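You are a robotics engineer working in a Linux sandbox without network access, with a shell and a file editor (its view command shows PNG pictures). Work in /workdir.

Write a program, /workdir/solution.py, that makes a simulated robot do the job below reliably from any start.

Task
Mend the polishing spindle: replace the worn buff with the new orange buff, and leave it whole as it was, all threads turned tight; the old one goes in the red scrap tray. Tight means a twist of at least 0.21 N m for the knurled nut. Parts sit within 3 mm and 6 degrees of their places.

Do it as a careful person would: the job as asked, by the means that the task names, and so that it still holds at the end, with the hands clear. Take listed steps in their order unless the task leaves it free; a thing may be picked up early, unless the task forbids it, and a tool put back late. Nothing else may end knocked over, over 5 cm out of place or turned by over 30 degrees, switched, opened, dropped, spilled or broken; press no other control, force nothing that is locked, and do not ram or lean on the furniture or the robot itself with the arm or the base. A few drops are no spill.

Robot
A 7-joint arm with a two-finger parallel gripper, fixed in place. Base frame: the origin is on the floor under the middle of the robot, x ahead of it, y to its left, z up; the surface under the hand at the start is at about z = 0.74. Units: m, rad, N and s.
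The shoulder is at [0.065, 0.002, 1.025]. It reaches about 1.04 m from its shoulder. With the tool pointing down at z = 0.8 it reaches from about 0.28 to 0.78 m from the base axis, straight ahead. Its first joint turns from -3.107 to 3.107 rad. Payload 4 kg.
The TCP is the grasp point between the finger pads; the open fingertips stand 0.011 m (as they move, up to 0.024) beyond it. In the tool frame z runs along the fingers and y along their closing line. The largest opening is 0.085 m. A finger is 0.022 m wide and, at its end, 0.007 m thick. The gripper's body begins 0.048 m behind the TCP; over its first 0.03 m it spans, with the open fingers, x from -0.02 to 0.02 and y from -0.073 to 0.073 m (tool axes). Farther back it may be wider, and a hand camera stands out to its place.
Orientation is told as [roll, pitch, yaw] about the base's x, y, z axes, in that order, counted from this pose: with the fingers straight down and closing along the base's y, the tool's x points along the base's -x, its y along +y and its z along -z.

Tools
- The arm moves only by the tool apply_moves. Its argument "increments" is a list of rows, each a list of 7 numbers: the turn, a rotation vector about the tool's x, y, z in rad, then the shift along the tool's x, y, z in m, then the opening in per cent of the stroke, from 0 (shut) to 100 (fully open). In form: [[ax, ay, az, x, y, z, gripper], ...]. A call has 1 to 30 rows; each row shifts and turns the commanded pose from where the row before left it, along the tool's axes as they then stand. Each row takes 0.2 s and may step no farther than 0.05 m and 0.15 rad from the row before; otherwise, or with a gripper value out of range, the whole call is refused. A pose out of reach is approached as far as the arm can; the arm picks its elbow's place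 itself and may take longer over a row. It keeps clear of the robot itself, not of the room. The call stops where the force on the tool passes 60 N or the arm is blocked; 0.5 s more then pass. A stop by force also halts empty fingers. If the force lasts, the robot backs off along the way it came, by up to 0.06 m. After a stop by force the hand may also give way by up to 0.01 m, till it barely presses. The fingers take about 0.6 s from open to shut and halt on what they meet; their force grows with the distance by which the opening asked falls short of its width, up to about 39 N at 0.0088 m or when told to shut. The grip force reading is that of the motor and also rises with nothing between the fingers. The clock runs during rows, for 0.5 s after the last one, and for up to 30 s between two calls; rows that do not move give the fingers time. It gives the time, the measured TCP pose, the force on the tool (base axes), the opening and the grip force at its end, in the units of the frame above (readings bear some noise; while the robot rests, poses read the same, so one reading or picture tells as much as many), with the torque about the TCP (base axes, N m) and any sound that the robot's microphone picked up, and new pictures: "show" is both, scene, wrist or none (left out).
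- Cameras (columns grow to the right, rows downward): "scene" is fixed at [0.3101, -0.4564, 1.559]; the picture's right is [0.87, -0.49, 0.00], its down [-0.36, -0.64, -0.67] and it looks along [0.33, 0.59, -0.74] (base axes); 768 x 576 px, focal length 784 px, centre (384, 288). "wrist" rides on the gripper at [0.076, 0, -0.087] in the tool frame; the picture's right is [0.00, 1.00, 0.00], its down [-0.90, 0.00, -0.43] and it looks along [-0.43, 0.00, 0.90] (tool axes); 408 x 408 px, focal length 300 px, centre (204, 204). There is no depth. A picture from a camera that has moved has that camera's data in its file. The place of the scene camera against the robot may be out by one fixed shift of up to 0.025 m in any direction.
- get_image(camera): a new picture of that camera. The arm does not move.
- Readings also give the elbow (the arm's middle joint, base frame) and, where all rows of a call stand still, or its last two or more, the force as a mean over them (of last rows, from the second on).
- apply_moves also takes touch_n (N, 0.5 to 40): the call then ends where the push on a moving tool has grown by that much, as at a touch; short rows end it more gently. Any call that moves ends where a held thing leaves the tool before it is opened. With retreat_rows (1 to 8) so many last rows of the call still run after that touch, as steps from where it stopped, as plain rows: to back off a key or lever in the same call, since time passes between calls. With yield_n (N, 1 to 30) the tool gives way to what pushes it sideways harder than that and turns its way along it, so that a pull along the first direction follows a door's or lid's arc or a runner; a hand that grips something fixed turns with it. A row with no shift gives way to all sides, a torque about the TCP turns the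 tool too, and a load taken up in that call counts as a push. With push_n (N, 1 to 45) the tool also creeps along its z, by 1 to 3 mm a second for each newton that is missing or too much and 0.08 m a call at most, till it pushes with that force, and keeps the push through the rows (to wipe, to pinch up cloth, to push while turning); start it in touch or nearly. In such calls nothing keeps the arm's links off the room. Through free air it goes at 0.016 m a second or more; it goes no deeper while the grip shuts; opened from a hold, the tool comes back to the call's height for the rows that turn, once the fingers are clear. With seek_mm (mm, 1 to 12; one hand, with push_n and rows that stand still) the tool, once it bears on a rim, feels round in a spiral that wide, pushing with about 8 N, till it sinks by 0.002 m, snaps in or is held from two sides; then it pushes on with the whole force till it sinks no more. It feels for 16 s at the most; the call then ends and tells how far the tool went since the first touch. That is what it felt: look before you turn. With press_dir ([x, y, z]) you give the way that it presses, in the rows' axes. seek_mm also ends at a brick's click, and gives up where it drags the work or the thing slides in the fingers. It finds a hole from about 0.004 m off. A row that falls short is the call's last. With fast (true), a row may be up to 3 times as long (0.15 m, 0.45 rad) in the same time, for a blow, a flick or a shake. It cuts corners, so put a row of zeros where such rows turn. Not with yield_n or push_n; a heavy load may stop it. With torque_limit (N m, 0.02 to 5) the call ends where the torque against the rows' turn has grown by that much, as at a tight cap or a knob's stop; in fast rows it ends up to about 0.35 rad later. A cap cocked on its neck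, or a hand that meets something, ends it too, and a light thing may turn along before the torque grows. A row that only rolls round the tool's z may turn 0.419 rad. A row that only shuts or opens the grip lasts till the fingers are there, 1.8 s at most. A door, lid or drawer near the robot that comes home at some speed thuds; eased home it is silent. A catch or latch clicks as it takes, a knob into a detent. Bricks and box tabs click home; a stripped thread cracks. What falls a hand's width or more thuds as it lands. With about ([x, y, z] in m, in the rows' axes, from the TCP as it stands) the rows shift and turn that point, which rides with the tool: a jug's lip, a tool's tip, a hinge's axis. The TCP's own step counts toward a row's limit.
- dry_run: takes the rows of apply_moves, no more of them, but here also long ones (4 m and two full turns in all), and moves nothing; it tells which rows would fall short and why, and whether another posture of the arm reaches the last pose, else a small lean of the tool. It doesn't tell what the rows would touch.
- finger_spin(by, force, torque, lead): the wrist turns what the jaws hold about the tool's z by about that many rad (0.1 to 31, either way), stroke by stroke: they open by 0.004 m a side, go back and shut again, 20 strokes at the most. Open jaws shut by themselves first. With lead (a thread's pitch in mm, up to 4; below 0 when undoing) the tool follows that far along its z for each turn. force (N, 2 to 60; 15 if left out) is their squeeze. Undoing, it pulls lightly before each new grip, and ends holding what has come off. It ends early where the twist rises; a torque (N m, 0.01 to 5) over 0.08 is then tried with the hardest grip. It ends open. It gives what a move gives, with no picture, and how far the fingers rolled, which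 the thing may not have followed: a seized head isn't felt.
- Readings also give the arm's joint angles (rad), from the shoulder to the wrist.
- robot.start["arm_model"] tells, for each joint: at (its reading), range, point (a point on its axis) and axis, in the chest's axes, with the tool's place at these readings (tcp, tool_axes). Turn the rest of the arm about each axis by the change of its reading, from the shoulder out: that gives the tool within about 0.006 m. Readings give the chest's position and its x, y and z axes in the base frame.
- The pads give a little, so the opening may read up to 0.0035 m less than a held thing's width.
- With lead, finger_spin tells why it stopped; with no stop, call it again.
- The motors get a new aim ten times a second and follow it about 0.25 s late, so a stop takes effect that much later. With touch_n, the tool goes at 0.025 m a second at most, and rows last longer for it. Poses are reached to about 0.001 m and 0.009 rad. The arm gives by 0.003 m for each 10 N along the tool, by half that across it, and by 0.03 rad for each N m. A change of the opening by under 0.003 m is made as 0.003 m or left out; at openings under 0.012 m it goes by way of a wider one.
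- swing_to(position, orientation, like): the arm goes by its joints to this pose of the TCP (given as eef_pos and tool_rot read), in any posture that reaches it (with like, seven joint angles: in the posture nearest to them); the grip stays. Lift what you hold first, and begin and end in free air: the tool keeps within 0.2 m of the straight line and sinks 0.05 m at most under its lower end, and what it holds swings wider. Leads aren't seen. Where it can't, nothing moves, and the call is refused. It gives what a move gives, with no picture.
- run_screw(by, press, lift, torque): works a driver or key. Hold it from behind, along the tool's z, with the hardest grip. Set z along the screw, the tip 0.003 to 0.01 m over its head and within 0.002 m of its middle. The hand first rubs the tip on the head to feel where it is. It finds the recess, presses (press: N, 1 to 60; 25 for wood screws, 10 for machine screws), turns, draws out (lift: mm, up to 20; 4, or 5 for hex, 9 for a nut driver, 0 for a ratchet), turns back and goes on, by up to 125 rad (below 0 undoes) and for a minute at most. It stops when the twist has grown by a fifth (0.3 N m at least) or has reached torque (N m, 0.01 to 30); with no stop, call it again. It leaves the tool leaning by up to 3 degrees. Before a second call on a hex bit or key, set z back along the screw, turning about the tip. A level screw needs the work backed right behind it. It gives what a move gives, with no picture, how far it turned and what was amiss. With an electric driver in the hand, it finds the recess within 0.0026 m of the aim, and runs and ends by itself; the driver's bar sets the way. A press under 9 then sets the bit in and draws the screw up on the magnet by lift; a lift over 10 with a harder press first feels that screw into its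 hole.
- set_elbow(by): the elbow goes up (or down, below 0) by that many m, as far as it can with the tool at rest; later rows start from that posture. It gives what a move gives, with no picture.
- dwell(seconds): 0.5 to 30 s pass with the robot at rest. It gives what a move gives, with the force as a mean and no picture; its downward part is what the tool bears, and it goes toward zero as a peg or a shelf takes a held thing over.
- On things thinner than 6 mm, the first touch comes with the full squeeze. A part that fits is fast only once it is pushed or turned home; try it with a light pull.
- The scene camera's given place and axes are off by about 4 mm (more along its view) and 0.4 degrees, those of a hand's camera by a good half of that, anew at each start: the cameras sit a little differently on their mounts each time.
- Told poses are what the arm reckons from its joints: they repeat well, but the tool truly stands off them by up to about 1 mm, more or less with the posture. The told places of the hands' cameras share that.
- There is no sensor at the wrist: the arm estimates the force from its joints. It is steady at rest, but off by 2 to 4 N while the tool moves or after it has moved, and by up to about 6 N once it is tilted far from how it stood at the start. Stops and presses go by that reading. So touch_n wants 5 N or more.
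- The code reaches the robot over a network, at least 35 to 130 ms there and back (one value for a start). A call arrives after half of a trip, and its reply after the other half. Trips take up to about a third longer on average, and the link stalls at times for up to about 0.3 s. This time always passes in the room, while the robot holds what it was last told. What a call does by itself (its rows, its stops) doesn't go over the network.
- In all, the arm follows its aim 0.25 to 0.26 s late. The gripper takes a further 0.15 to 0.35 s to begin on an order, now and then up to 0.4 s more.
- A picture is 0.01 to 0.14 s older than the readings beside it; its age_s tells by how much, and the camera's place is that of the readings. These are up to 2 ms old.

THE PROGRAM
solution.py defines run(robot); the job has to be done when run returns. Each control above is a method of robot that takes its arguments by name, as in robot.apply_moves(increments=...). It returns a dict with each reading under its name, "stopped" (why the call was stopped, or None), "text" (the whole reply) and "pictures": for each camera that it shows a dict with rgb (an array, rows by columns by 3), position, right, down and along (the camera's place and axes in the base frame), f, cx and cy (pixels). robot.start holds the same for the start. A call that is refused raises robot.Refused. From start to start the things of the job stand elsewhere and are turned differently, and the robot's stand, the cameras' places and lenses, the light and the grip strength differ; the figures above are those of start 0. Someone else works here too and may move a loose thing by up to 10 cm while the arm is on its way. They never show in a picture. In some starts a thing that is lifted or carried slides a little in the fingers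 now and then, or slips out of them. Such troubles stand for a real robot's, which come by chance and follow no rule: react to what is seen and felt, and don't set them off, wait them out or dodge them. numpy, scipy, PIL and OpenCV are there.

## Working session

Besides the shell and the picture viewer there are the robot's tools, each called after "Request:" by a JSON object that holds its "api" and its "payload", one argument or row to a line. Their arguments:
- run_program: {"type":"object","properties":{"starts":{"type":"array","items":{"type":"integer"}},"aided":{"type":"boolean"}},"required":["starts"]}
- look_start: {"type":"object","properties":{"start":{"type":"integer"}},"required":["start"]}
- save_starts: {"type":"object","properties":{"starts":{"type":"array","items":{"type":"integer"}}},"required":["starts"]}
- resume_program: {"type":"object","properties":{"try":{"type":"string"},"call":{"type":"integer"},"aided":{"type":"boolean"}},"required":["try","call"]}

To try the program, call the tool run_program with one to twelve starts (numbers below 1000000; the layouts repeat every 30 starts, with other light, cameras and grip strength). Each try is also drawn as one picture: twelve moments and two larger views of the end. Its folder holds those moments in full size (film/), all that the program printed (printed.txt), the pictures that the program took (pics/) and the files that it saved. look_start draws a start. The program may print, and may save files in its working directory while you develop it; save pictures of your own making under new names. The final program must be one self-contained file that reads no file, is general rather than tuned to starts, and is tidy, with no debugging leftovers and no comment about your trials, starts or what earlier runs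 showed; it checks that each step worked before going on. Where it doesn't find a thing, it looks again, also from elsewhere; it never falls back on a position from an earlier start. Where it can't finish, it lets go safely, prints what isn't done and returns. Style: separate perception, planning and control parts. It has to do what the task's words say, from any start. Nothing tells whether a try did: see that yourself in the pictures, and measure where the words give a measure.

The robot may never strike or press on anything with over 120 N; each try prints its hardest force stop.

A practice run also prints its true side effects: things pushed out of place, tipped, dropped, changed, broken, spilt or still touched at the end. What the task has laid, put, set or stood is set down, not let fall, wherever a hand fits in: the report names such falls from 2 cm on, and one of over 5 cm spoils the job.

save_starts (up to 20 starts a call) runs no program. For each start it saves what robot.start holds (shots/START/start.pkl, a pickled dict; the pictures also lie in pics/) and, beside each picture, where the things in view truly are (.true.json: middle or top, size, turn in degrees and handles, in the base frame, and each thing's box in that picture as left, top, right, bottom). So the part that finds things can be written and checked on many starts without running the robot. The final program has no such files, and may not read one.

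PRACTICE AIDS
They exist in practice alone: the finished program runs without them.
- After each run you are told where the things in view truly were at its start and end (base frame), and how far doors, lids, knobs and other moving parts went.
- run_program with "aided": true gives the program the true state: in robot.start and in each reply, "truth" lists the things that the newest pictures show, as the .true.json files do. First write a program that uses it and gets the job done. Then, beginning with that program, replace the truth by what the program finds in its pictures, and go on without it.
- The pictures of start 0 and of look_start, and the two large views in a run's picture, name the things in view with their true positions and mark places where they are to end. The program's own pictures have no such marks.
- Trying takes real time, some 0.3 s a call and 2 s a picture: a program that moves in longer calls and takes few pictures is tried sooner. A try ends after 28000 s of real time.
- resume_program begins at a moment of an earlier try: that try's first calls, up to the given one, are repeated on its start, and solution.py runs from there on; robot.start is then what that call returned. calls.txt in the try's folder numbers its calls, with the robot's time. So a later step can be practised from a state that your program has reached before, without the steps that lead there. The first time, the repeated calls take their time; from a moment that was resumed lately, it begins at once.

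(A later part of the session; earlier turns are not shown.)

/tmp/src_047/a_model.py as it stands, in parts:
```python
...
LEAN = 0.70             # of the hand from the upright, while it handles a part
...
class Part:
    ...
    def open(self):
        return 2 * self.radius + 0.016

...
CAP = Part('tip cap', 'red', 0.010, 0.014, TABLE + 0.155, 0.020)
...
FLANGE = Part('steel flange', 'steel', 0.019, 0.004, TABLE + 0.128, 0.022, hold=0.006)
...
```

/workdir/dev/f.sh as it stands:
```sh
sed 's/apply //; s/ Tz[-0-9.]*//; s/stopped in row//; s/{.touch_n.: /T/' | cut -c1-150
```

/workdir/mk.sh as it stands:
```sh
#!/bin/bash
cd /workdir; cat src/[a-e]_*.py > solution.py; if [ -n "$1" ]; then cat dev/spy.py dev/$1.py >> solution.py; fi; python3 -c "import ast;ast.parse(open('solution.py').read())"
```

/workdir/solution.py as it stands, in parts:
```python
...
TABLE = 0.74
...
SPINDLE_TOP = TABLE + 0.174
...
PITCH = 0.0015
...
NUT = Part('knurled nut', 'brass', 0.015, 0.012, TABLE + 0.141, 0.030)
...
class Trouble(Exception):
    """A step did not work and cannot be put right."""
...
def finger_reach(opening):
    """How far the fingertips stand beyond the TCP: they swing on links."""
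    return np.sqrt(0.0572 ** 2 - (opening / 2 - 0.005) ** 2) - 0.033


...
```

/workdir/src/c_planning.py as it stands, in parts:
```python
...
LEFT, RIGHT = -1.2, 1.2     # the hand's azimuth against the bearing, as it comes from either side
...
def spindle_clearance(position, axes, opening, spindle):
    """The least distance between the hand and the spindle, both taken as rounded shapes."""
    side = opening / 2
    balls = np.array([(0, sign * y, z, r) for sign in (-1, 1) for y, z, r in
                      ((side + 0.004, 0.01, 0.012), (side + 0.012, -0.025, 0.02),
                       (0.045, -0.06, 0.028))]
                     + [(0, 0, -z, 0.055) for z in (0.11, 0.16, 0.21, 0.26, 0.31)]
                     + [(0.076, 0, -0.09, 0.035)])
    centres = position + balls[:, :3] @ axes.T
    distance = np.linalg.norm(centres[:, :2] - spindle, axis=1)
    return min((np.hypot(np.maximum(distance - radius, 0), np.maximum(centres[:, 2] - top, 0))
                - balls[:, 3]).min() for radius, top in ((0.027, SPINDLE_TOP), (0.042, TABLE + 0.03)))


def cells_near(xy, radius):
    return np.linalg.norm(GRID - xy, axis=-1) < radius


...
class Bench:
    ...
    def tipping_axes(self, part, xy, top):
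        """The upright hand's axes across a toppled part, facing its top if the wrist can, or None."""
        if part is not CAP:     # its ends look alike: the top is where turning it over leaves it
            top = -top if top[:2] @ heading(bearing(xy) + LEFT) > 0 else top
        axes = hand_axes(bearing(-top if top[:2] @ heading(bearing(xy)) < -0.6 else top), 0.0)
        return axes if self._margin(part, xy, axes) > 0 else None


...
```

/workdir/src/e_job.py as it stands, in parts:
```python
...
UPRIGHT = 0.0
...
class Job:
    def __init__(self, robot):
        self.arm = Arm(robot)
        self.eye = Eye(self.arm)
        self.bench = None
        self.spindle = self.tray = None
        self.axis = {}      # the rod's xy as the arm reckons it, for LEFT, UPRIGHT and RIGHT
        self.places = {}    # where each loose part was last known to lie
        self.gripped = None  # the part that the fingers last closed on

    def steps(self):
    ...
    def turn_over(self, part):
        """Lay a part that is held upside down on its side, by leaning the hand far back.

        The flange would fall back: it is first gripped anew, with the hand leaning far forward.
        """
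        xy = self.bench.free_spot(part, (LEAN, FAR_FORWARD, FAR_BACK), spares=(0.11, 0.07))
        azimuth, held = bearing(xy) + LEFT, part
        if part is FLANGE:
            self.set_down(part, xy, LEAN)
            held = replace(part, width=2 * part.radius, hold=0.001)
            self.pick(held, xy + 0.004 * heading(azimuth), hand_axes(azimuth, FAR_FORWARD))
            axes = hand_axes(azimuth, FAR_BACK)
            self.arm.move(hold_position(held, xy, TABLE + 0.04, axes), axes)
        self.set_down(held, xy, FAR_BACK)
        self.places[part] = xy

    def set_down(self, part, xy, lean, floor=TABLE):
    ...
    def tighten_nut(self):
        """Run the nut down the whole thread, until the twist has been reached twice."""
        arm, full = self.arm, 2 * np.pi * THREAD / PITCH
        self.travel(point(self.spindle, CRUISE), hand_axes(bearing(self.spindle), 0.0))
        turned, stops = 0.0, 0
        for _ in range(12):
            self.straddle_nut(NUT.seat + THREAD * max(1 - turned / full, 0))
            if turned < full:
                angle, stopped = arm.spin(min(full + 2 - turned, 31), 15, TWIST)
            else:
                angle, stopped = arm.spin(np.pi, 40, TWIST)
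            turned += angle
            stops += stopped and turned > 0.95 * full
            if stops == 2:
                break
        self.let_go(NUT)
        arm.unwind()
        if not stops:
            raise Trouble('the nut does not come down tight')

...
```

```bash
cd /workdir; python3 - <<'E'
def sub(f,a,b):
    t=open(f).read(); assert t.count(a)==1,(f,a,t.count(a)); open(f,'w').write(t.replace(a,b))
sub('src/e_job.py','''        The flange would fall back: it is first gripped anew, with the hand leaning far forward.
''','''        A flat part would fall back: it is first gripped anew, with the hand leaning far forward.
''')
sub('src/e_job.py','''        if part is FLANGE:
            self.set_down(part, xy, LEAN)''','''        if part is not CAP:
            self.set_down(part, xy, LEAN)''')
E
./mk.sh t11
```

```text
(no output)
```

Request:
{"api": "run_program", "payload": {
  "starts": [12,16,3,5,7,9],
  "aided": true
}}

```text
start 12: the program ran to its end; ended at 619 s after 285 calls; force stops 0; side effects: none; picture: runs/053_start12/film.png
truly, at the start (base frame, m): new orange buff middle [0.814, -0.141, 0.748], turned 36.0 degrees; yellow buff middle [0.695, -0.04, 0.83], turned -90.0 degrees; black spacer middle [0.695, -0.04, 0.845], turned -90.0 degrees; white buff middle [0.695, -0.04, 0.86], turned -90.0 degrees; steel flange middle [0.695, -0.04, 0.874], turned -90.0 degrees; knurled nut middle [0.695, -0.04, 0.887], turned -90.0 degrees; red tip cap middle [0.695, -0.04, 0.905], turned -90.0 degrees; worn buff middle [0.695, -0.04, 0.8], turned -90.0 degrees; red scrap tray top [0.755, 0.18, 0.744], turned -90.0 degrees
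truly, at the end (base frame, m): new orange buff middle [0.814, -0.141, 0.748], turned 36.0 degrees; yellow buff middle [0.695, -0.04, 0.83], turned -90.0 degrees; white buff middle [0.695, -0.04, 0.86], turned -90.0 degrees; steel flange middle [0.695, -0.04, 0.874], turned -90.0 degrees; knurled nut middle [0.695, -0.04, 0.887], turned 140.0 degrees; red tip cap middle [0.695, -0.04, 0.905], turned -89.0 degrees; worn buff middle [0.695, -0.04, 0.8], turned -90.0 degrees; scrap tray middle [0.755, 0.18, 0.754], turned -90.0 degrees; leaflet middle [0.984, -0.136, 0.873], turned -95.0 degrees
off [0.621, 0.142, 0.746] tilt 0 call 104
laid [0.529, 0.001, 0.746] tilt 180 call 135
upside down [0.621, 0.143, 0.746] tilt 180 call 155
started [0.695, -0.04, 0.896] tilt 0 call 244
done [0.695, -0.04, 0.887] tilt 0 call 285

start 16: the program ran to its end; ended at 574 s after 364 calls; force stops 0; side effects: none; picture: runs/053_start16/film.png
truly, at the start (base frame, m): new orange buff middle [0.693, -0.056, 0.748], turned -17.0 degrees; yellow buff middle [0.545, 0.11, 0.83], turned -90.0 degrees; white buff middle [0.545, 0.11, 0.86], turned -90.0 degrees; steel flange middle [0.545, 0.11, 0.874], turned -90.0 degrees; knurled nut middle [0.545, 0.11, 0.887], turned -90.0 degrees; red tip cap middle [0.545, 0.11, 0.905], turned -90.0 degrees; worn buff middle [0.545, 0.11, 0.8], turned -90.0 degrees; red scrap tray top [0.605, 0.33, 0.744], turned -90.0 degrees
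truly, at the end (base frame, m): new orange buff middle [0.693, -0.056, 0.748], turned -17.0 degrees; white buff middle [0.545, 0.11, 0.859], turned -90.0 degrees; steel flange middle [0.545, 0.11, 0.874], turned -90.0 degrees; knurled nut middle [0.765, 0.137, 0.754], turned -128.0 degrees; red tip cap middle [0.445, 0.231, 0.749], turned -75.0 degrees; red scrap tray top [0.605, 0.33, 0.744], turned -90.0 degrees; scrap tray middle [0.605, 0.33, 0.754], turned -90.0 degrees
off [0.398, 0.174, 0.746] tilt 0 call 171
laid [0.446, -0.099, 0.746] tilt 180 call 198
upside down [0.398, 0.175, 0.746] tilt 180 call 217
TROUBLE Trouble('the knurled nut is not to be found')

start 3: the program ran to its end; ended at 644 s after 290 calls; force stops 0; side effects: none; picture: runs/053_start3/film.png
truly, at the start (base frame, m): new orange buff middle [0.544, -0.197, 0.748], turned -91.0 degrees; yellow buff middle [0.645, -0.04, 0.83], turned -90.0 degrees; white buff middle [0.645, -0.04, 0.86], turned -90.0 degrees; steel flange middle [0.645, -0.04, 0.874], turned -90.0 degrees; knurled nut middle [0.645, -0.04, 0.887], turned -90.0 degrees; red tip cap middle [0.645, -0.04, 0.905], turned -90.0 degrees; worn buff middle [0.645, -0.04, 0.8], turned -90.0 degrees; red scrap tray top [0.705, 0.18, 0.744], turned -90.0 degrees
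truly, at the end (base frame, m): new orange buff middle [0.544, -0.197, 0.748], turned -91.0 degrees; yellow buff middle [0.645, -0.04, 0.83], turned -90.0 degrees; white buff middle [0.645, -0.04, 0.86], turned -90.0 degrees; steel flange middle [0.645, -0.04, 0.874], turned -90.0 degrees; knurled nut middle [0.645, -0.04, 0.887], turned 140.0 degrees; red tip cap middle [0.645, -0.04, 0.905], turned -89.0 degrees; worn buff middle [0.645, -0.04, 0.8], turned -90.0 degrees; leaflet middle [0.882, -0.154, 0.873], turned -86.0 degrees; scrap tray middle [0.705, 0.18, 0.754], turned -90.0 degrees
off [0.573, 0.144, 0.746] tilt 0 call 107
laid [0.488, -0.008, 0.746] tilt 180 call 138
upside down [0.574, 0.143, 0.746] tilt 180 call 155
started [0.645, -0.04, 0.896] tilt 0 call 249
done [0.645, -0.04, 0.887] tilt 0 call 290

start 5: the program ran to its end; ended at 857 s after 430 calls; force stops 0; side effects: none; picture: runs/053_start5/film.png
truly, at the start (base frame, m): new orange buff middle [0.626, -0.225, 0.748], turned -161.0 degrees; yellow buff middle [0.595, -0.04, 0.83], turned -90.0 degrees; white buff middle [0.595, -0.04, 0.86], turned -90.0 degrees; steel flange middle [0.595, -0.04, 0.874], turned -90.0 degrees; knurled nut middle [0.595, -0.04, 0.887], turned -90.0 degrees; red tip cap middle [0.595, -0.04, 0.905], turned -90.0 degrees; worn buff middle [0.595, -0.04, 0.8], turned -90.0 degrees; red scrap tray top [0.655, 0.18, 0.744], turned -90.0 degrees; scrap tray middle [0.655, 0.18, 0.754], turned -90.0 degrees
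truly, at the end (base frame, m): new orange buff middle [0.626, -0.225, 0.748], turned -161.0 degrees; yellow buff middle [0.595, -0.04, 0.83], turned -90.0 degrees; white buff middle [0.595, -0.04, 0.86], turned -90.0 degrees; steel flange middle [0.595, -0.04, 0.874], turned -90.0 degrees; knurled nut middle [0.595, -0.04, 0.887], turned -12.0 degrees; red tip cap middle [0.595, -0.04, 0.905], turned -90.0 degrees; worn buff middle [0.595, -0.04, 0.8], turned -90.0 degrees; scrap tray middle [0.655, 0.18, 0.754], turned -90.0 degrees; leaflet middle [0.886, -0.171, 0.873], turned -92.0 degrees
off [0.526, 0.142, 0.746] tilt 0 call 102
slipped
slipped
slipped
slipped
laid [0.469, -0.245, 0.746] tilt 180 call 282
upside down [0.495, 0.15, 0.746] tilt 180 call 300
started [0.595, -0.04, 0.896] tilt 0 call 389
done [0.595, -0.04, 0.887] tilt 0 call 430

start 7: the program ran to its end; ended at 618 s after 281 calls; force stops 0; side effects: none; picture: runs/053_start7/film.png
truly, at the start (base frame, m): new orange buff middle [0.579, -0.125, 0.748], turned -155.0 degrees; yellow buff middle [0.595, 0.01, 0.83], turned -90.0 degrees; white buff middle [0.595, 0.01, 0.86], turned -90.0 degrees; steel flange middle [0.595, 0.01, 0.874], turned -90.0 degrees; knurled nut middle [0.595, 0.01, 0.887], turned -90.0 degrees; red tip cap middle [0.595, 0.01, 0.905], turned -90.0 degrees; worn buff middle [0.595, 0.01, 0.8], turned -90.0 degrees; red scrap tray top [0.655, 0.23, 0.744], turned -90.0 degrees
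truly, at the end (base frame, m): new orange buff middle [0.579, -0.125, 0.748], turned -155.0 degrees; yellow buff middle [0.595, 0.01, 0.83], turned -90.0 degrees; white buff middle [0.595, 0.01, 0.86], turned -90.0 degrees; steel flange middle [0.595, 0.01, 0.874], turned -90.0 degrees; knurled nut middle [0.595, 0.01, 0.887], turned 143.0 degrees; red tip cap middle [0.595, 0.01, 0.905], turned -87.0 degrees; worn buff middle [0.595, 0.01, 0.8], turned -90.0 degrees; leaflet middle [0.826, -0.115, 0.873], turned -89.0 degrees; scrap tray middle [0.655, 0.23, 0.754], turned -90.0 degrees
off [0.462, 0.071, 0.746] tilt 0 call 103
laid [0.44, 0.05, 0.746] tilt 180 call 131
upside down [0.461, 0.069, 0.746] tilt 180 call 149
started [0.595, 0.01, 0.896] tilt 0 call 237
done [0.595, 0.01, 0.887] tilt 0 call 281

start 9: the program ran to its end; ended at 712 s after 325 calls; force stops 0; side effects: none; picture: runs/053_start9/film.png
truly, at the start (base frame, m): new orange buff middle [0.618, -0.134, 0.748], turned 77.0 degrees; yellow buff middle [0.595, 0.01, 0.83], turned -90.0 degrees; white buff middle [0.595, 0.01, 0.86], turned -90.0 degrees; steel flange middle [0.595, 0.01, 0.874], turned -90.0 degrees; knurled nut middle [0.595, 0.01, 0.887], turned -90.0 degrees; red tip cap middle [0.595, 0.01, 0.905], turned -90.0 degrees; worn buff middle [0.595, 0.01, 0.8], turned -90.0 degrees; red scrap tray top [0.655, 0.23, 0.744], turned -90.0 degrees
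truly, at the end (base frame, m): new orange buff middle [0.618, -0.134, 0.748], turned 77.0 degrees; yellow buff middle [0.595, 0.01, 0.83], turned -90.0 degrees; white buff middle [0.595, 0.01, 0.86], turned -90.0 degrees; steel flange middle [0.595, 0.01, 0.874], turned -90.0 degrees; knurled nut middle [0.595, 0.01, 0.887], turned 142.0 degrees; red tip cap middle [0.595, 0.01, 0.905], turned -89.0 degrees; worn buff middle [0.595, 0.01, 0.8], turned -90.0 degrees; scrap tray middle [0.655, 0.23, 0.754], turned -90.0 degrees; leaflet middle [0.922, -0.084, 0.873], turned -88.0 degrees
off [0.455, 0.071, 0.746] tilt 0 call 102
laid [0.47, -0.181, 0.746] tilt 180 call 133
slipped
upside down [0.446, 0.078, 0.746] tilt 180 call 185
started [0.595, 0.01, 0.896] tilt 0 call 274
done [0.595, 0.01, 0.887] tilt 0 call 325
```

```bash
cd /workdir; sed -n '/!! upside down/,$p' runs/053_start16/trace.txt | grep -vE 'fit r' | sh dev/f.sh | sed -n '28,130p'
```

```text
#236 t384 n1  p[0.5414, 0.1152, 0.9163] F[1.1, -1.6, 2.3] g46.4/0.1 knurle[0.545, 0.11, 0.886] t180
#237 t385 n3  p[0.5413, 0.1155, 0.9641] F[1.4, -0.6, 2.0] g46.4/0.1 knurle[0.545, 0.11, 0.886] t180
>> grip_on_rod knurled nut 0.894
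#239 t386 n1  p[0.5423, 0.1149, 0.9642] F[1.2, -0.6, 2.2] g46.4/0.0 knurle[0.545, 0.11, 0.886] t180
#240 t388 n7 T9} p[0.5426, 0.1148, 0.9382] F[3.1, -1.1, 1.9] g46.4/0.0 knurle[0.545, 0.11, 0.886] t180
#241 t389 n2 T9} p[0.5425, 0.1151, 0.9324] F[1.5, -1.4, 3.1] g46.4/0.0 knurle[0.545, 0.11, 0.886] t180
#242 t390 n2 T9} p[0.5426, 0.115, 0.9266] F[2.2, -2.0, 3.8] g46.4/0.1 knurle[0.545, 0.11, 0.886] t180
#243 t391 n2 T9} p[0.542, 0.115, 0.9212] F[2.9, -2.4, 2.7] g46.4/0.0 knurle[0.545, 0.11, 0.886] t180
#244 t392 n1  p[0.5421, 0.115, 0.9213] F[2.7, -3.2, 2.5] g9.6/40.5 knurle[0.545, 0.11, 0.886] t180
#245 t394 n1  p[0.5421, 0.115, 0.9213] F[2.6, -3.0, 2.6] g46.4/0.2 knurle[0.545, 0.11, 0.886] t180
<< grip_on_rod False
>> grip_on_rod knurled nut 0.881
#246 t395 n2  p[0.542, 0.1149, 0.9641] F[0.8, 0.5, 2.9] g46.4/0.0 knurle[0.545, 0.11, 0.886] t180
#247 t397 n10 T9} p[0.5414, 0.1151, 0.9252] F[1.6, -1.2, 3.6] g46.4/0.1 knurle[0.545, 0.11, 0.886] t180
#248 t398 n2 T9} p[0.5428, 0.1153, 0.9192] F[1.3, -0.2, 1.6] g46.4/0.0 knurle[0.545, 0.11, 0.886] t180
#249 t399 n2 T9} p[0.5427, 0.1151, 0.9132] F[1.0, -0.6, 2.3] g46.4/0.0 knurle[0.545, 0.11, 0.886] t180
#250 t400 n2 T9} p[0.5418, 0.1147, 0.9084] F[0.5, -0.2, 3.3] g46.4/0.0 knurle[0.545, 0.11, 0.886] t180
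#251 t402 n1  p[0.5417, 0.1148, 0.9084] F[1.5, 0.2, 3.5] g28.8/40.6 knurle[0.544, 0.11, 0.886] t180
<< grip_on_rod True
>> lift_off_rod knurled nut
#252 t403 n4 T20} p[0.5419, 0.1152, 0.9203] F[0.3, 0.1, 2.9] g9.6/40.7  4: LEFT | knurle[0.545, 0.11, 0.886] t180
#253 t405 n4 T20} p[0.5419, 0.1151, 0.9203] F[-0.5, 0.0, 1.6] g9.6/40.8  4: TOUCH; the commanded pose now lies on the row's line, as far along as the 
>> recover knurled nut
>> let_go knurled nut
#254 t406 n1  p[0.5419, 0.1151, 0.9204] F[0.5, 0.4, 1.5] g46.4/0.1 knurle[0.545, 0.11, 0.886] t180
#255 t407 n3  p[0.5418, 0.1155, 0.9653] F[1.1, -0.1, 2.7] g46.4/0.1 knurle[0.545, 0.11, 0.886] t180
<< recover False
>> put_on knurled nut
>> grip_on_rod knurled nut 0.881
#256 t408 n1  p[0.542, 0.1153, 0.9636] F[1.3, -0.7, 3.4] g46.4/0.1 knurle[0.545, 0.11, 0.886] t180
#257 t411 n10 T9} p[0.5429, 0.1149, 0.9254] F[1.3, -1.3, 2.8] g46.4/0.1 knurle[0.545, 0.11, 0.886] t180
#258 t412 n2 T9} p[0.5421, 0.1141, 0.9192] F[0.7, 0.0, 2.8] g46.4/0.0 knurle[0.545, 0.11, 0.886] t180
#259 t413 n2 T9} p[0.5423, 0.1149, 0.9134] F[2.9, 0.0, 3.4] g46.4/0.0 knurle[0.545, 0.11, 0.886] t180
#260 t414 n2 T9} p[0.5423, 0.1147, 0.9083] F[1.2, -0.3, 2.2] g46.4/0.1 knurle[0.545, 0.11, 0.886] t180
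#261 t415 n1  p[0.5422, 0.1148, 0.9082] F[1.8, -0.5, 2.2] g28.8/40.9 knurle[0.545, 0.11, 0.886] t180
<< grip_on_rod True
>> let_go knurled nut
#262 t416 n1  p[0.5422, 0.1148, 0.9082] F[1.9, -0.7, 2.1] g46.0/0.0 knurle[0.545, 0.11, 0.886] t180
#263 t417 n3  p[0.5425, 0.1141, 0.9639] F[1.3, -0.6, 2.6] g46.0/0.0 knurle[0.545, 0.11, 0.886] t180
>> grip_on_rod knurled nut 0.894
#264 t418 n1  p[0.5421, 0.1151, 0.9639] F[1.5, -0.2, 2.4] g46.0/0.0 knurle[0.545, 0.11, 0.886] t180
#265 t420 n7 T9} p[0.5421, 0.1146, 0.9388] F[2.1, -0.4, 2.4] g46.0/0.0 knurle[0.545, 0.11, 0.886] t180
#266 t421 n2 T9} p[0.5427, 0.1155, 0.9324] F[0.8, 0.0, 2.3] g46.0/0.1 knurle[0.545, 0.11, 0.886] t180
#267 t422 n2 T9} p[0.5422, 0.1155, 0.9268] F[2.1, -0.2, 4.3] g46.0/0.1 knurle[0.545, 0.11, 0.886] t180
#268 t423 n2 T9} p[0.5418, 0.1144, 0.9211] F[1.9, -0.7, 2.6] g46.0/0.0 knurle[0.545, 0.11, 0.886] t180
#269 t424 n1  p[0.542, 0.1147, 0.9213] F[1.1, -1.0, 2.2] g9.6/41.4 knurle[0.545, 0.11, 0.886] t180
#270 t426 n1  p[0.542, 0.1147, 0.9213] F[1.1, -1.0, 2.1] g46.4/0.1 knurle[0.545, 0.11, 0.886] t180
<< grip_on_rod False
>> grip_on_rod knurled nut 0.881
#271 t427 n2  p[0.5419, 0.1148, 0.9645] F[2.6, -0.3, 2.0] g46.0/0.1 knurle[0.545, 0.11, 0.886] t180
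#272 t429 n10 T9} p[0.5424, 0.1149, 0.9252] F[0.5, -0.2, 1.0] g46.0/0.0 knurle[0.545, 0.11, 0.886] t180
#273 t430 n2 T9} p[0.5423, 0.115, 0.9191] F[1.3, 0.6, 2.9] g46.0/0.0 knurle[0.545, 0.11, 0.886] t180
#274 t431 n2 T9} p[0.5425, 0.1149, 0.9127] F[2.2, 0.2, 2.8] g46.0/0.0 knurle[0.545, 0.11, 0.886] t180
#275 t432 n2 T9} p[0.5423, 0.1149, 0.908] F[1.1, 0.3, 3.3] g46.0/0.1 knurle[0.545, 0.11, 0.886] t180
#276 t433 n1  p[0.5422, 0.1149, 0.908] F[1.0, 0.5, 3.3] g28.8/40.8 knurle[0.545, 0.11, 0.887] t180
<< grip_on_rod True
>> lift_off_rod knurled nut
#277 t435 n4 T20} p[0.5424, 0.1151, 0.9206] F[1.5, -0.7, 0.7] g28.8/40.9 knurle[0.545, 0.11, 0.899] t180
#278 t436 n4 T20} p[0.5424, 0.1148, 0.9318] F[2.8, -0.2, 2.2] g28.8/40.9 knurle[0.545, 0.11, 0.91] t180
#279 t437 n2 T20} p[0.5424, 0.115, 0.9374] F[0.7, 0.3, 1.7] g28.8/41.1 knurle[0.545, 0.11, 0.916] t180
#280 t438 n2  p[0.5426, 0.1154, 0.9632] F[2.5, -1.4, 1.1] g0.0/33.6 heard: thud |  2: LEFT | knurle[0.767, 0.119, 0.755] t136
>> recover knurled nut
#281 t439 n1  p[0.5426, 0.1154, 0.9631] F[2.5, -1.3, 1.2] g0.0/32.6 knurle[0.765, 0.137, 0.754] t90
>> let_go knurled nut
#282 t440 n1  p[0.5426, 0.1154, 0.9632] F[2.4, -1.3, 1.3] g46.4/0.1 knurle[0.765, 0.137, 0.754] t90
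#283 t441 n1  p[0.5429, 0.1153, 0.9644] F[2.6, -0.7, 1.2] g46.4/0.1 knurle[0.765, 0.137, 0.754] t90
<< recover False
>> put_on knurled nut
>> grip_on_rod knurled nut 0.881
#284 t442 n1  p[0.5429, 0.1153, 0.9644] F[2.6, -0.7, 1.3] g46.4/0.1 knurle[0.765, 0.137, 0.754] t90
#285 t444 n10 T9} p[0.5416, 0.1154, 0.9254] F[0.8, -0.6, 3.7] g46.4/0.0 knurle[0.765, 0.137, 0.754] t90
#286 t445 n2 T9} p[0.5421, 0.1153, 0.9197] F[3.3, -0.5, 3.2] g46.4/0.0 knurle[0.765, 0.137, 0.754] t90
#287 t446 n2 T9} p[0.5419, 0.1157, 0.9136] F[2.0, -0.9, 2.1] g46.4/0.1 knurle[0.765, 0.137, 0.754] t90
#288 t447 n2 T9} p[0.5425, 0.1146, 0.9076] F[1.2, -0.8, 3.8] g46.4/0.1 knurle[0.765, 0.137, 0.754] t90
#289 t449 n1  p[0.5423, 0.1145, 0.9075] F[0.7, -1.1, 4.1] g9.6/41.1 knurle[0.765, 0.137, 0.754] t90
#290 t450 n1  p[0.5423, 0.1145, 0.9076] F[1.4, -1.0, 3.9] g46.0/0.0 knurle[0.765, 0.137, 0.754] t90
<< grip_on_rod False
>> take_from_bench knurled nut
>> locate knurled nut
#291 t452 n5  p[0.5414, 0.1156, 1.0447] F[0.9, 0.4, 1.7] g85.2/0.0 knurle[0.765, 0.137, 0.754] t90
#292 t458 swing n0  p[0.4603, 0.1947, 1.1601] F[0.3, 1.1, -0.6] g85.2/0.0 knurle[0.765, 0.137, 0.754] t90
#294 t460 swing n0  p[0.4997, -0.0006, 1.16] F[1.4, 0.9, -1.1] g85.2/0.1 knurle[0.765, 0.137, 0.754] t90
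#296 t463 swing n0  p[0.4605, -0.1951, 1.16] F[2.5, 0.7, 3.0] g85.2/0.0 knurle[0.765, 0.137, 0.754] t90
>> take_posture
#298 t466 swing n0  p[0.6002, 0.0001, 1.0796] F[0.9, 0.1, 0.4] g85.2/0.0 knurle[0.765, 0.137, 0.754] t90
#299 t469 n14  p[0.816, 0.4911, 0.9631] F[0.0, 2.2, 0.7] g46.0/0.0 knurle[0.765, 0.137, 0.754] t90
#300 t471 n4  p[0.8173, 0.4908, 0.8269] F[1.4, 1.9, -1.0] g46.0/0.0 knurle[0.765, 0.137, 0.754] t90
#302 t473 n4  p[0.8176, 0.4905, 0.9641] F[2.7, 1.0, -0.6] g46.0/0.1 knurle[0.765, 0.137, 0.754] t90
#303 t474 n6  p[0.6798, 0.4936, 0.964] F[0.9, 2.7, 1.0] g46.0/0.0 knurle[0.765, 0.137, 0.754] t90
#304 t476 n4  p[0.6792, 0.4936, 0.828] F[1.4, 1.5, 1.3] g46.0/0.1 knurle[0.765, 0.137, 0.754] t90
#306 t478 n4  p[0.6793, 0.4937, 0.9629] F[1.0, 2.2, 1.8] g46.0/0.1 knurle[0.765, 0.137, 0.754] t90
#307 t479 n4  p[0.7688, 0.4904, 0.964] F[1.6, 2.0, 0.8] g46.0/0.0 knurle[0.765, 0.137, 0.754] t90
#308 t481 n4  p[0.7689, 0.4911, 0.827] F[1.2, 1.9, 0.5] g46.0/0.1 knurle[0.765, 0.137, 0.754] t90
#310 t482 n4  p[0.7691, 0.4904, 0.963] F[1.2, 1.5, -0.4] g46.0/0.0 knurle[0.765, 0.137, 0.754] t90
#311 t485 n8  p[0.518, 0.3408, 0.9832] F[1.5, -0.4, 0.8] g46.0/0.0 knurle[0.765, 0.137, 0.754] t90
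#312 t487 n7  p[0.7256, 0.485, 0.964] F[0.8, 2.2, -0.7] g46.0/0.1 knurle[0.765, 0.137, 0.754] t90
#313 t488 n4  p[0.7248, 0.4854, 0.8261] F[0.6, 0.3, -0.6] g46.0/0.1 knurle[0.765, 0.137, 0.754] t90
#315 t491 n8  p[0.723, 0.4857, 1.0433] F[1.3, -0.6, -0.5] g85.2/0.0 knurle[0.765, 0.137, 0.754] t90
#316 t495 swing n0  p[0.5524, 0.2334, 1.08] F[1.0, 1.8, -1.5] g85.2/0.0 knurle[0.765, 0.137, 0.754] t90
#318 t497 swing n0  p[0.5997, -0.0004, 1.0797] F[3.2, 1.8, -0.7] g85.2/0.0 knurle[0.765, 0.137, 0.754] t90
#320 t502 swing n0  p[0.5523, -0.2337, 1.0797] F[2.8, 1.5, 0.0] g85.2/0.1 knurle[0.765, 0.137, 0.754] t90
>> take_posture
#322 t504 swing n0  p[0.6004, 0.0005, 1.0801] F[1.1, -0.5, -0.1] g85.2/0.0 knurle[0.765, 0.137, 0.754] t90
```

```bash
cd /workdir; sed -n '/!! off/,/!! laid/p' runs/053_start5/trace.txt | grep -vE 'fit r|swing' | sh dev/f.sh | sed -n '10,100p'
```

```text
#109 t214 n3 T7} p[0.5224, 0.1478, 0.7767] F[2.0, -0.8, 2.8] g45.9/0.1 knurle[0.526, 0.142, 0.746] t0
#110 t215 n3 T7} p[0.5223, 0.1476, 0.7671] F[1.3, 0.3, 2.2] g45.9/0.0 knurle[0.526, 0.142, 0.746] t0
#111 t217 n1  p[0.5223, 0.1477, 0.7672] F[1.1, 0.4, 1.9] g29.7/35.0 knurle[0.526, 0.143, 0.746] t0
#112 t218 n3  p[0.5227, 0.1484, 0.8065] F[1.5, -1.7, 0.2] g29.7/35.2 knurle[0.527, 0.143, 0.785] t0
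<< pick True
>> turn_over knurled nut
>> set_down knurled nut [ 0.47  -0.234] 0.7
#113 t220 n7  p[0.5226, 0.148, 0.9638] F[0.4, 0.3, -1.0] g0.0/25.4 heard: thud |  7: LEFT | knurle[0.525, 0.156, 0.747] t2
>> recover knurled nut
#114 t221 n1  p[0.5227, 0.148, 0.9635] F[-0.1, 0.7, -1.0] g0.0/25.1 knurle[0.525, 0.156, 0.746] t0
>> let_go knurled nut
#115 t222 n1  p[0.5227, 0.148, 0.9635] F[-0.1, 0.6, -0.9] g45.6/0.1 knurle[0.525, 0.156, 0.746] t0
#116 t223 n1  p[0.5227, 0.148, 0.9635] F[-0.1, 0.6, -1.0] g45.6/0.1 knurle[0.525, 0.156, 0.746] t0
<< recover False
>> take_from_bench knurled nut
>> locate knurled nut
#117 t224 n3  p[0.5227, 0.1476, 1.0451] F[1.2, -0.6, 0.6] g85.2/0.0 knurle[0.525, 0.156, 0.746] t0
>> take_posture
#125 t240 n8  p[0.5209, 0.16, 0.9643] F[2.6, -1.7, 1.5] g46.5/0.0 knurle[0.525, 0.156, 0.746] t0
#126 t242 n4  p[0.5213, 0.1589, 0.8275] F[2.4, -1.5, 3.2] g46.5/0.2 knurle[0.525, 0.156, 0.746] t0
#128 t244 n1  p[0.5205, 0.1623, 0.7971] F[0.6, -0.8, 1.5] g46.5/0.0 knurle[0.525, 0.156, 0.746] t0
<< locate (array([0.5262, 0.1555]), array([0., 0., 1.]))
>> pick knurled nut [0.5262 0.1555] 
#130 t245 n1  p[0.5221, 0.1612, 0.7868] F[0.7, -1.8, 2.7] g46.5/0.0 knurle[0.525, 0.156, 0.746] t0
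#131 t247 n3 T7} p[0.5223, 0.1611, 0.7766] F[1.7, -1.7, 3.5] g46.5/0.1 knurle[0.525, 0.156, 0.746] t0
#132 t248 n3 T7} p[0.5223, 0.1603, 0.7669] F[0.7, -2.8, 3.3] g46.5/0.1 knurle[0.525, 0.156, 0.746] t0
#133 t250 n1  p[0.5223, 0.1603, 0.767] F[0.8, -2.4, 3.8] g29.7/34.7 knurle[0.526, 0.156, 0.746] t0
#134 t251 n3  p[0.5225, 0.1612, 0.8067] F[2.9, -1.9, 0.2] g29.7/35.1 knurle[0.526, 0.157, 0.786] t0
<< pick True
>> park knurled nut
>> set_down knurled nut [0.494 0.15 ] 0.7
#135 t253 n7  p[0.522, 0.1602, 0.9636] F[1.2, -1.5, -0.8] g29.7/34.5 knurle[0.525, 0.156, 0.943] t0
#136 t254 n2  p[0.4902, 0.1557, 0.964] F[4.0, 0.5, 0.9] g29.7/34.9 knurle[0.494, 0.151, 0.943] t1
#137 t256 n7  p[0.4903, 0.1546, 0.7972] F[1.6, -0.7, 2.5] g29.7/35.2 knurle[0.494, 0.15, 0.776] t1
#138 t258 n8 T6} p[0.4902, 0.1547, 0.7668] F[0.7, -2.1, 6.3] g29.7/35.5 knurle[0.494, 0.15, 0.746] t1
>> let_go knurled nut
#139 t260 n1  p[0.4902, 0.1547, 0.7668] F[1.5, -2.1, 1.3] g45.6/0.0 knurle[0.494, 0.15, 0.746] t0
#140 t262 n10  p[0.4902, 0.1548, 0.9637] F[1.5, -1.2, -0.5] g45.6/0.1 knurle[0.494, 0.15, 0.746] t0
>> locate knurled nut
#141 t264 n4  p[0.4905, 0.1549, 0.8258] F[2.1, -1.6, 0.2] g45.6/0.0 knurle[0.494, 0.15, 0.746] t0
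#143 t265 n1  p[0.4909, 0.1554, 0.796] F[1.9, 0.9, 3.1] g45.6/0.1 knurle[0.494, 0.15, 0.746] t0
<< locate (array([0.4944, 0.1501]), array([0., 0., 1.]))
>> pick knurled nut [0.4944 0.1501] 
#145 t266 n1  p[0.491, 0.1557, 0.7868] F[1.2, -1.4, 2.2] g45.6/0.0 knurle[0.494, 0.15, 0.746] t0
#146 t268 n3 T7} p[0.4903, 0.1557, 0.7768] F[1.2, -0.3, 1.9] g45.6/0.0 knurle[0.494, 0.15, 0.746] t0
#147 t269 n3 T7} p[0.4901, 0.1561, 0.7674] F[2.6, -0.1, 3.7] g45.6/0.1 knurle[0.494, 0.15, 0.746] t0
#148 t271 n1  p[0.4901, 0.1561, 0.7675] F[3.3, 0.0, 4.0] g29.7/34.9 knurle[0.494, 0.151, 0.746] t0
#149 t272 n3  p[0.4898, 0.1559, 0.8081] F[2.9, -1.4, 0.6] g0.0/25.6  3: LEFT | knurle[0.493, 0.15, 0.746] t0
>> recover knurled nut
#150 t273 n1  p[0.4898, 0.1559, 0.8081] F[3.0, -1.5, 1.2] g0.0/25.8 knurle[0.493, 0.15, 0.746] t0
>> let_go knurled nut
#151 t274 n1  p[0.4898, 0.1559, 0.8081] F[2.9, -1.6, 1.1] g46.5/0.1 knurle[0.493, 0.15, 0.746] t0
#152 t276 n8  p[0.49, 0.1556, 0.9649] F[2.8, -0.1, 0.0] g46.5/0.0 knurle[0.493, 0.15, 0.746] t0
<< recover False
>> take_from_bench knurled nut
>> locate knurled nut
#153 t278 n3  p[0.49, 0.1555, 1.0438] F[1.0, -1.5, 0.5] g85.2/0.1 knurle[0.493, 0.15, 0.746] t0
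>> take_posture
#161 t293 n8  p[0.4901, 0.1541, 0.9645] F[1.2, -1.3, 1.5] g46.5/0.1 knurle[0.493, 0.15, 0.746] t0
#162 t295 n4  p[0.4912, 0.1551, 0.8262] F[1.5, 0.0, 3.3] g46.5/0.2 knurle[0.493, 0.15, 0.746] t0
#164 t296 n1  p[0.4903, 0.1548, 0.7968] F[2.1, -1.3, 2.4] g46.5/0.0 knurle[0.493, 0.15, 0.746] t0
<< locate (array([0.494 , 0.1498]), array([0., 0., 1.]))
>> pick knurled nut [0.494  0.1498] 
#166 t297 n1  p[0.4901, 0.1552, 0.7876] F[-0.8, -0.2, 0.9] g46.5/0.0 knurle[0.493, 0.15, 0.746] t0
#167 t298 n3 T7} p[0.4901, 0.1558, 0.777] F[1.3, -1.1, 2.1] g46.5/0.0 knurle[0.493, 0.15, 0.746] t0
#168 t300 n3 T7} p[0.4898, 0.1551, 0.7672] F[1.5, -0.6, 3.1] g46.5/0.0 knurle[0.493, 0.15, 0.746] t0
#169 t302 n1  p[0.4896, 0.1552, 0.7673] F[1.6, -1.2, 1.1] g29.7/34.9 knurle[0.494, 0.15, 0.746] t0
#170 t303 n3  p[0.4894, 0.155, 0.8071] F[2.6, 0.2, -3.0] g29.7/34.7 knurle[0.493, 0.15, 0.786] t0
<< pick True
>> park knurled nut
>> set_down knurled nut [0.494 0.15 ] 0.7
#171 t304 n1  p[0.49, 0.1551, 0.7966] F[1.6, -1.0, 1.0] g29.7/34.3 knurle[0.494, 0.15, 0.775] t0
#172 t306 n8 T6} p[0.49, 0.1552, 0.7673] F[2.5, -1.0, 5.3] g29.7/34.3 knurle[0.494, 0.15, 0.746] t0
#173 t307 n1 T6} p[0.49, 0.1552, 0.7673] F[1.9, -0.8, 8.0] g29.7/34.1 knurle[0.494, 0.15, 0.746] t0
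#174 t308 n1 T6} p[0.49, 0.1552, 0.7673] F[1.4, -1.1, 12.4] g29.7/34.5 knurle[0.494, 0.15, 0.746] t0
#175 t308 n1 T6} p[0.49, 0.1553, 0.7672] F[0.3, -2.0, 15.1] g29.7/34.6 knurle[0.494, 0.15, 0.746] t0
>> let_go knurled nut
#176 t310 n1  p[0.4898, 0.1553, 0.7672] F[2.8, -0.4, 1.7] g46.8/0.0 knurle[0.494, 0.15, 0.746] t0
#177 t313 n11  p[0.4896, 0.1555, 0.9644] F[2.2, -1.0, 0.8] g46.8/0.0 knurle[0.494, 0.15, 0.746] t0
>> locate knurled nut
#178 t314 n4  p[0.4897, 0.1543, 0.8272] F[1.5, -0.1, 1.8] g46.8/0.1 knurle[0.494, 0.15, 0.746] t0
#180 t316 n1  p[0.4901, 0.1551, 0.7963] F[1.0, -1.8, 3.0] g46.8/0.0 knurle[0.494, 0.15, 0.746] t0
<< locate (array([0.4946, 0.1497]), array([0., 0., 1.]))
>> pick knurled nut [0.4946 0.1497] 
#182 t317 n1  p[0.4909, 0.1554, 0.7874] F[2.7, -1.6, 1.8] g46.8/0.1 knurle[0.494, 0.15, 0.746] t0
#183 t318 n3 T7} p[0.4911, 0.1553, 0.7771] F[1.4, -1.3, 2.6] g46.8/0.0 knurle[0.494, 0.15, 0.746] t0
#184 t319 n3 T7} p[0.4906, 0.1547, 0.7668] F[1.6, -1.7, 2.7] g46.8/0.1 knurle[0.494, 0.15, 0.746] t0
#185 t321 n1  p[0.4906, 0.1549, 0.767] F[1.8, -1.9, 3.0] g29.7/34.7 knurle[0.494, 0.15, 0.746] t0
#186 t322 n3  p[0.4903, 0.1548, 0.8071] F[1.5, -0.9, -0.2] g0.0/27.6  3: LEFT | knurle[0.493, 0.149, 0.746] t0
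>> recover knurled nut
#187 t323 n1  p[0.4903, 0.1547, 0.807] F[1.5, -1.0, -0.2] g0.0/27.8 knurle[0.493, 0.149, 0.746] t0
```

View /workdir/runs/053_start16/film.png

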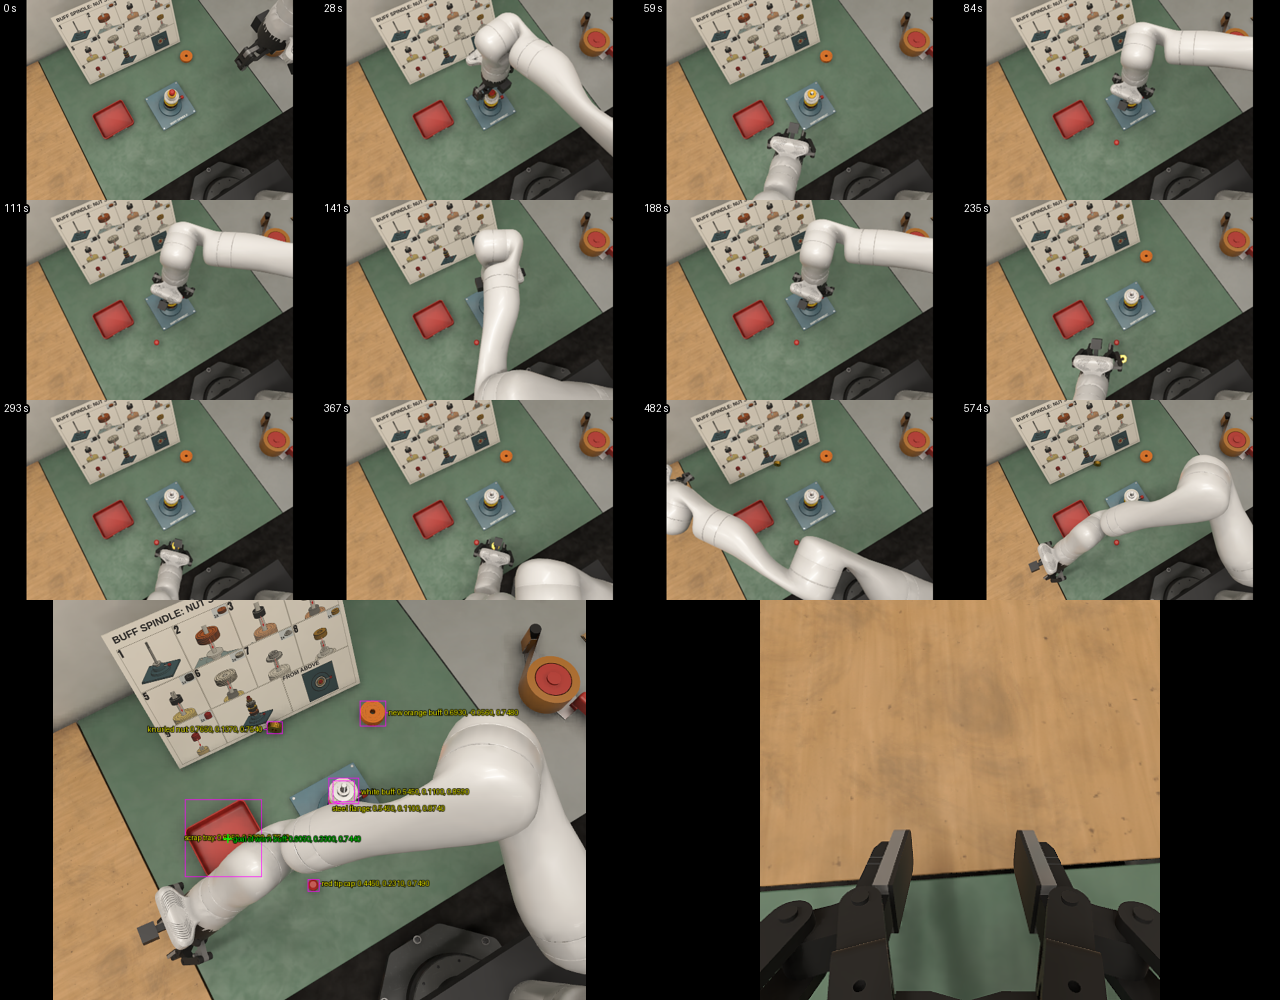

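```bash
cd /workdir; python3 - <<'E'
def sub(f,a,b):
    t=open(f).read(); assert t.count(a)==1,(f,a,t.count(a)); open(f,'w').write(t.replace(a,b))
sub('src/e_job.py','''            turned += angle
            stops +=''','''            if arm.gap < NUT.width:
                raise Trouble('the nut is no longer between the fingers')
            turned += angle
            stops +=''')
E
./mk.sh; awk 'length>100{print FILENAME": "FNR": "length": "$0}' src/*.py; python3 - <<'E'
import ast,re
s=open('/workdir/solution.py').read(); t=ast.parse(s)
names=set()
for n in ast.walk(t):
    if isinstance(n,(ast.FunctionDef,ast.ClassDef)): names.add(n.name)
    if isinstance(n,ast.Name) and isinstance(n.ctx,ast.Store): names.add(n.id)
    if isinstance(n,ast.Attribute) and isinstance(n.ctx,ast.Store): names.add(n.attr)
    if isinstance(n,ast.arg): names.add(n.arg)
    if isinstance(n,ast.alias): names.add(n.asname or n.name)
print([n for n in names if len(re.findall(r'\b'+n+r'\b',s))<2])
E
python3 -m pyflakes solution.py 2>&1 | head
```

```text
src/b_perception.py: 40: 101:             finger = (hit[..., 2] < finger_reach(gap) + 0.004) & (abs(hit[..., 1]) > gap / 2 - 0.002)
src/b_perception.py: 227: 101:         fits.append((score[place], top, centres[place, 0, :2], (strength[place] > 15).mean(), share))
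src/c_planning.py: 42: 102:                 - balls[:, 3]).min() for radius, top in ((0.027, SPINDLE_TOP), (0.042, TABLE + 0.03)))
src/c_planning.py: 68: 102:         return self.extent[cells_near(xy, 0.025)].any() and not self.bulky[cells_near(xy, 0.08)].any()
src/c_planning.py: 113: 102:         """The upright hand's axes across a toppled part, facing its top if the wrist can, or None."""
src/d_control.py: 125: 103:         """Turn a nut clockwise, stroke by stroke; tells how far, and whether the twist was reached."""
src/d_control.py: 126: 102:         self.reading = self.robot.finger_spin(by=angle, force=force, torque=torque, lead=1000 * PITCH)
src/e_job.py: 214: 101:         """Find the part and lift it. One that has strayed may lie askew, and is stood anew first."""
src/e_job.py: 257: 101:         """Lay the held part on a free spot, by default with the hand upright or leaning as it is."""
src/e_job.py: 266: 102:         """After a slip, lay down a part that is still held clear of the rod; tells whether it was."""
['run']
python3.13: No module named pyflakes
```

```bash
cd /workdir; python3 - <<'E'
def sub(f,a,b):
    t=open(f).read(); assert t.count(a)==1,(f,a,t.count(a)); open(f,'w').write(t.replace(a,b))
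P,C,D,J='src/b_perception.py','src/c_planning.py','src/d_control.py','src/e_job.py'
sub(P,'''            finger = (hit[..., 2] < finger_reach(gap) + 0.004) & (abs(hit[..., 1]) > gap / 2 - 0.002)
            hidden |= finger | (hit[..., 2] < -0.048)
''','''            aside, ahead = abs(hit[..., 1]), hit[..., 2]
            finger = (ahead < finger_reach(gap) + 0.004) & (aside > gap / 2 - 0.002)
            hidden |= finger | (ahead < -0.048)
''')
sub(P,'''        fits.append((score[place], top, centres[place, 0, :2], (strength[place] > 15).mean(), share))
''','''        support = (strength[place] > 15).mean()
        fits.append((score[place], top, centres[place, 0, :2], support, share))
''')
sub(C,'''    return min((np.hypot(np.maximum(distance - radius, 0), np.maximum(centres[:, 2] - top, 0))
                - balls[:, 3]).min() for radius, top in ((0.027, SPINDLE_TOP), (0.042, TABLE + 0.03)))
''','''    cylinders = (0.027, SPINDLE_TOP), (0.042, TABLE + 0.03)
    return min((np.hypot(np.maximum(distance - radius, 0), np.maximum(centres[:, 2] - top, 0))
                - balls[:, 3]).min() for radius, top in cylinders)
''')
sub(C,'''        return self.extent[cells_near(xy, 0.025)].any() and not self.bulky[cells_near(xy, 0.08)].any()
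''','''        return (self.extent[cells_near(xy, 0.025)].any()
                and not self.bulky[cells_near(xy, 0.08)].any())
''')
sub(C,'''"""The upright hand's axes across a toppled part, facing its top if the wrist can, or None."""''','''"""The upright hand's axes across a toppled part, facing its top if it can, or None."""''')
sub(D,'''"""Turn a nut clockwise, stroke by stroke; tells how far, and whether the twist was reached."""''','''"""Turn a nut clockwise, stroke by stroke; tells how far, and if the twist was reached."""''')
sub(D,'''        self.reading = self.robot.finger_spin(by=angle, force=force, torque=torque, lead=1000 * PITCH)
''','''        self.reading = self.robot.finger_spin(
            by=angle, force=force, torque=torque, lead=1000 * PITCH)
''')
sub(J,'''One that has strayed may lie askew, and is stood anew first."""''','''One that has strayed may lie askew, and is stood anew."""''')
sub(J,'''"""Lay the held part on a free spot, by default with the hand upright or leaning as it is."""''','''"""Lay the held part on a free spot, by default with the hand leaning as it does now."""''')
sub(J,'''"""After a slip, lay down a part that is still held clear of the rod; tells whether it was."""''','''"""After a slip, lay down a part that is still held clear of the rod; tells if it was."""''')
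sub(J,'''        self.axis = {}      # the rod's xy as the arm reckons it, for LEFT, UPRIGHT and RIGHT
        self.places = {}    # where each loose part was last known to lie
        self.gripped = None  # the part that the fingers last closed on
''','''        self.axis = {}          # the rod's xy as the arm reckons it, for LEFT, UPRIGHT and RIGHT
        self.places = {}        # where each loose part was last known to lie
        self.gripped = None     # the part that the fingers last closed on
''')
E
./mk.sh; awk 'length>100{print FILENAME": "FNR": "length": "$0}' src/*.py; md5sum solution.py; tail -15 solution.py
```

```text
c35a3f9de539497ddbf0f36b34fb4849  solution.py
        with suppress(Trouble, Slipped, arm.robot.Refused):
            arm.grip(STROKE)
            arm.move(point(arm.position, max(arm.position[2], CRUISE + 0.05)))


def run(robot):
    job = Job(robot)
    steps = job.steps()
    try:
        while steps:
            steps[0][1]()
            steps.pop(0)
    except (Trouble, Slipped, robot.Refused) as trouble:
        print(f'Stopped: {trouble}. Not done:', '; '.join(name for name, _ in steps))
    job.clear_hands()
```

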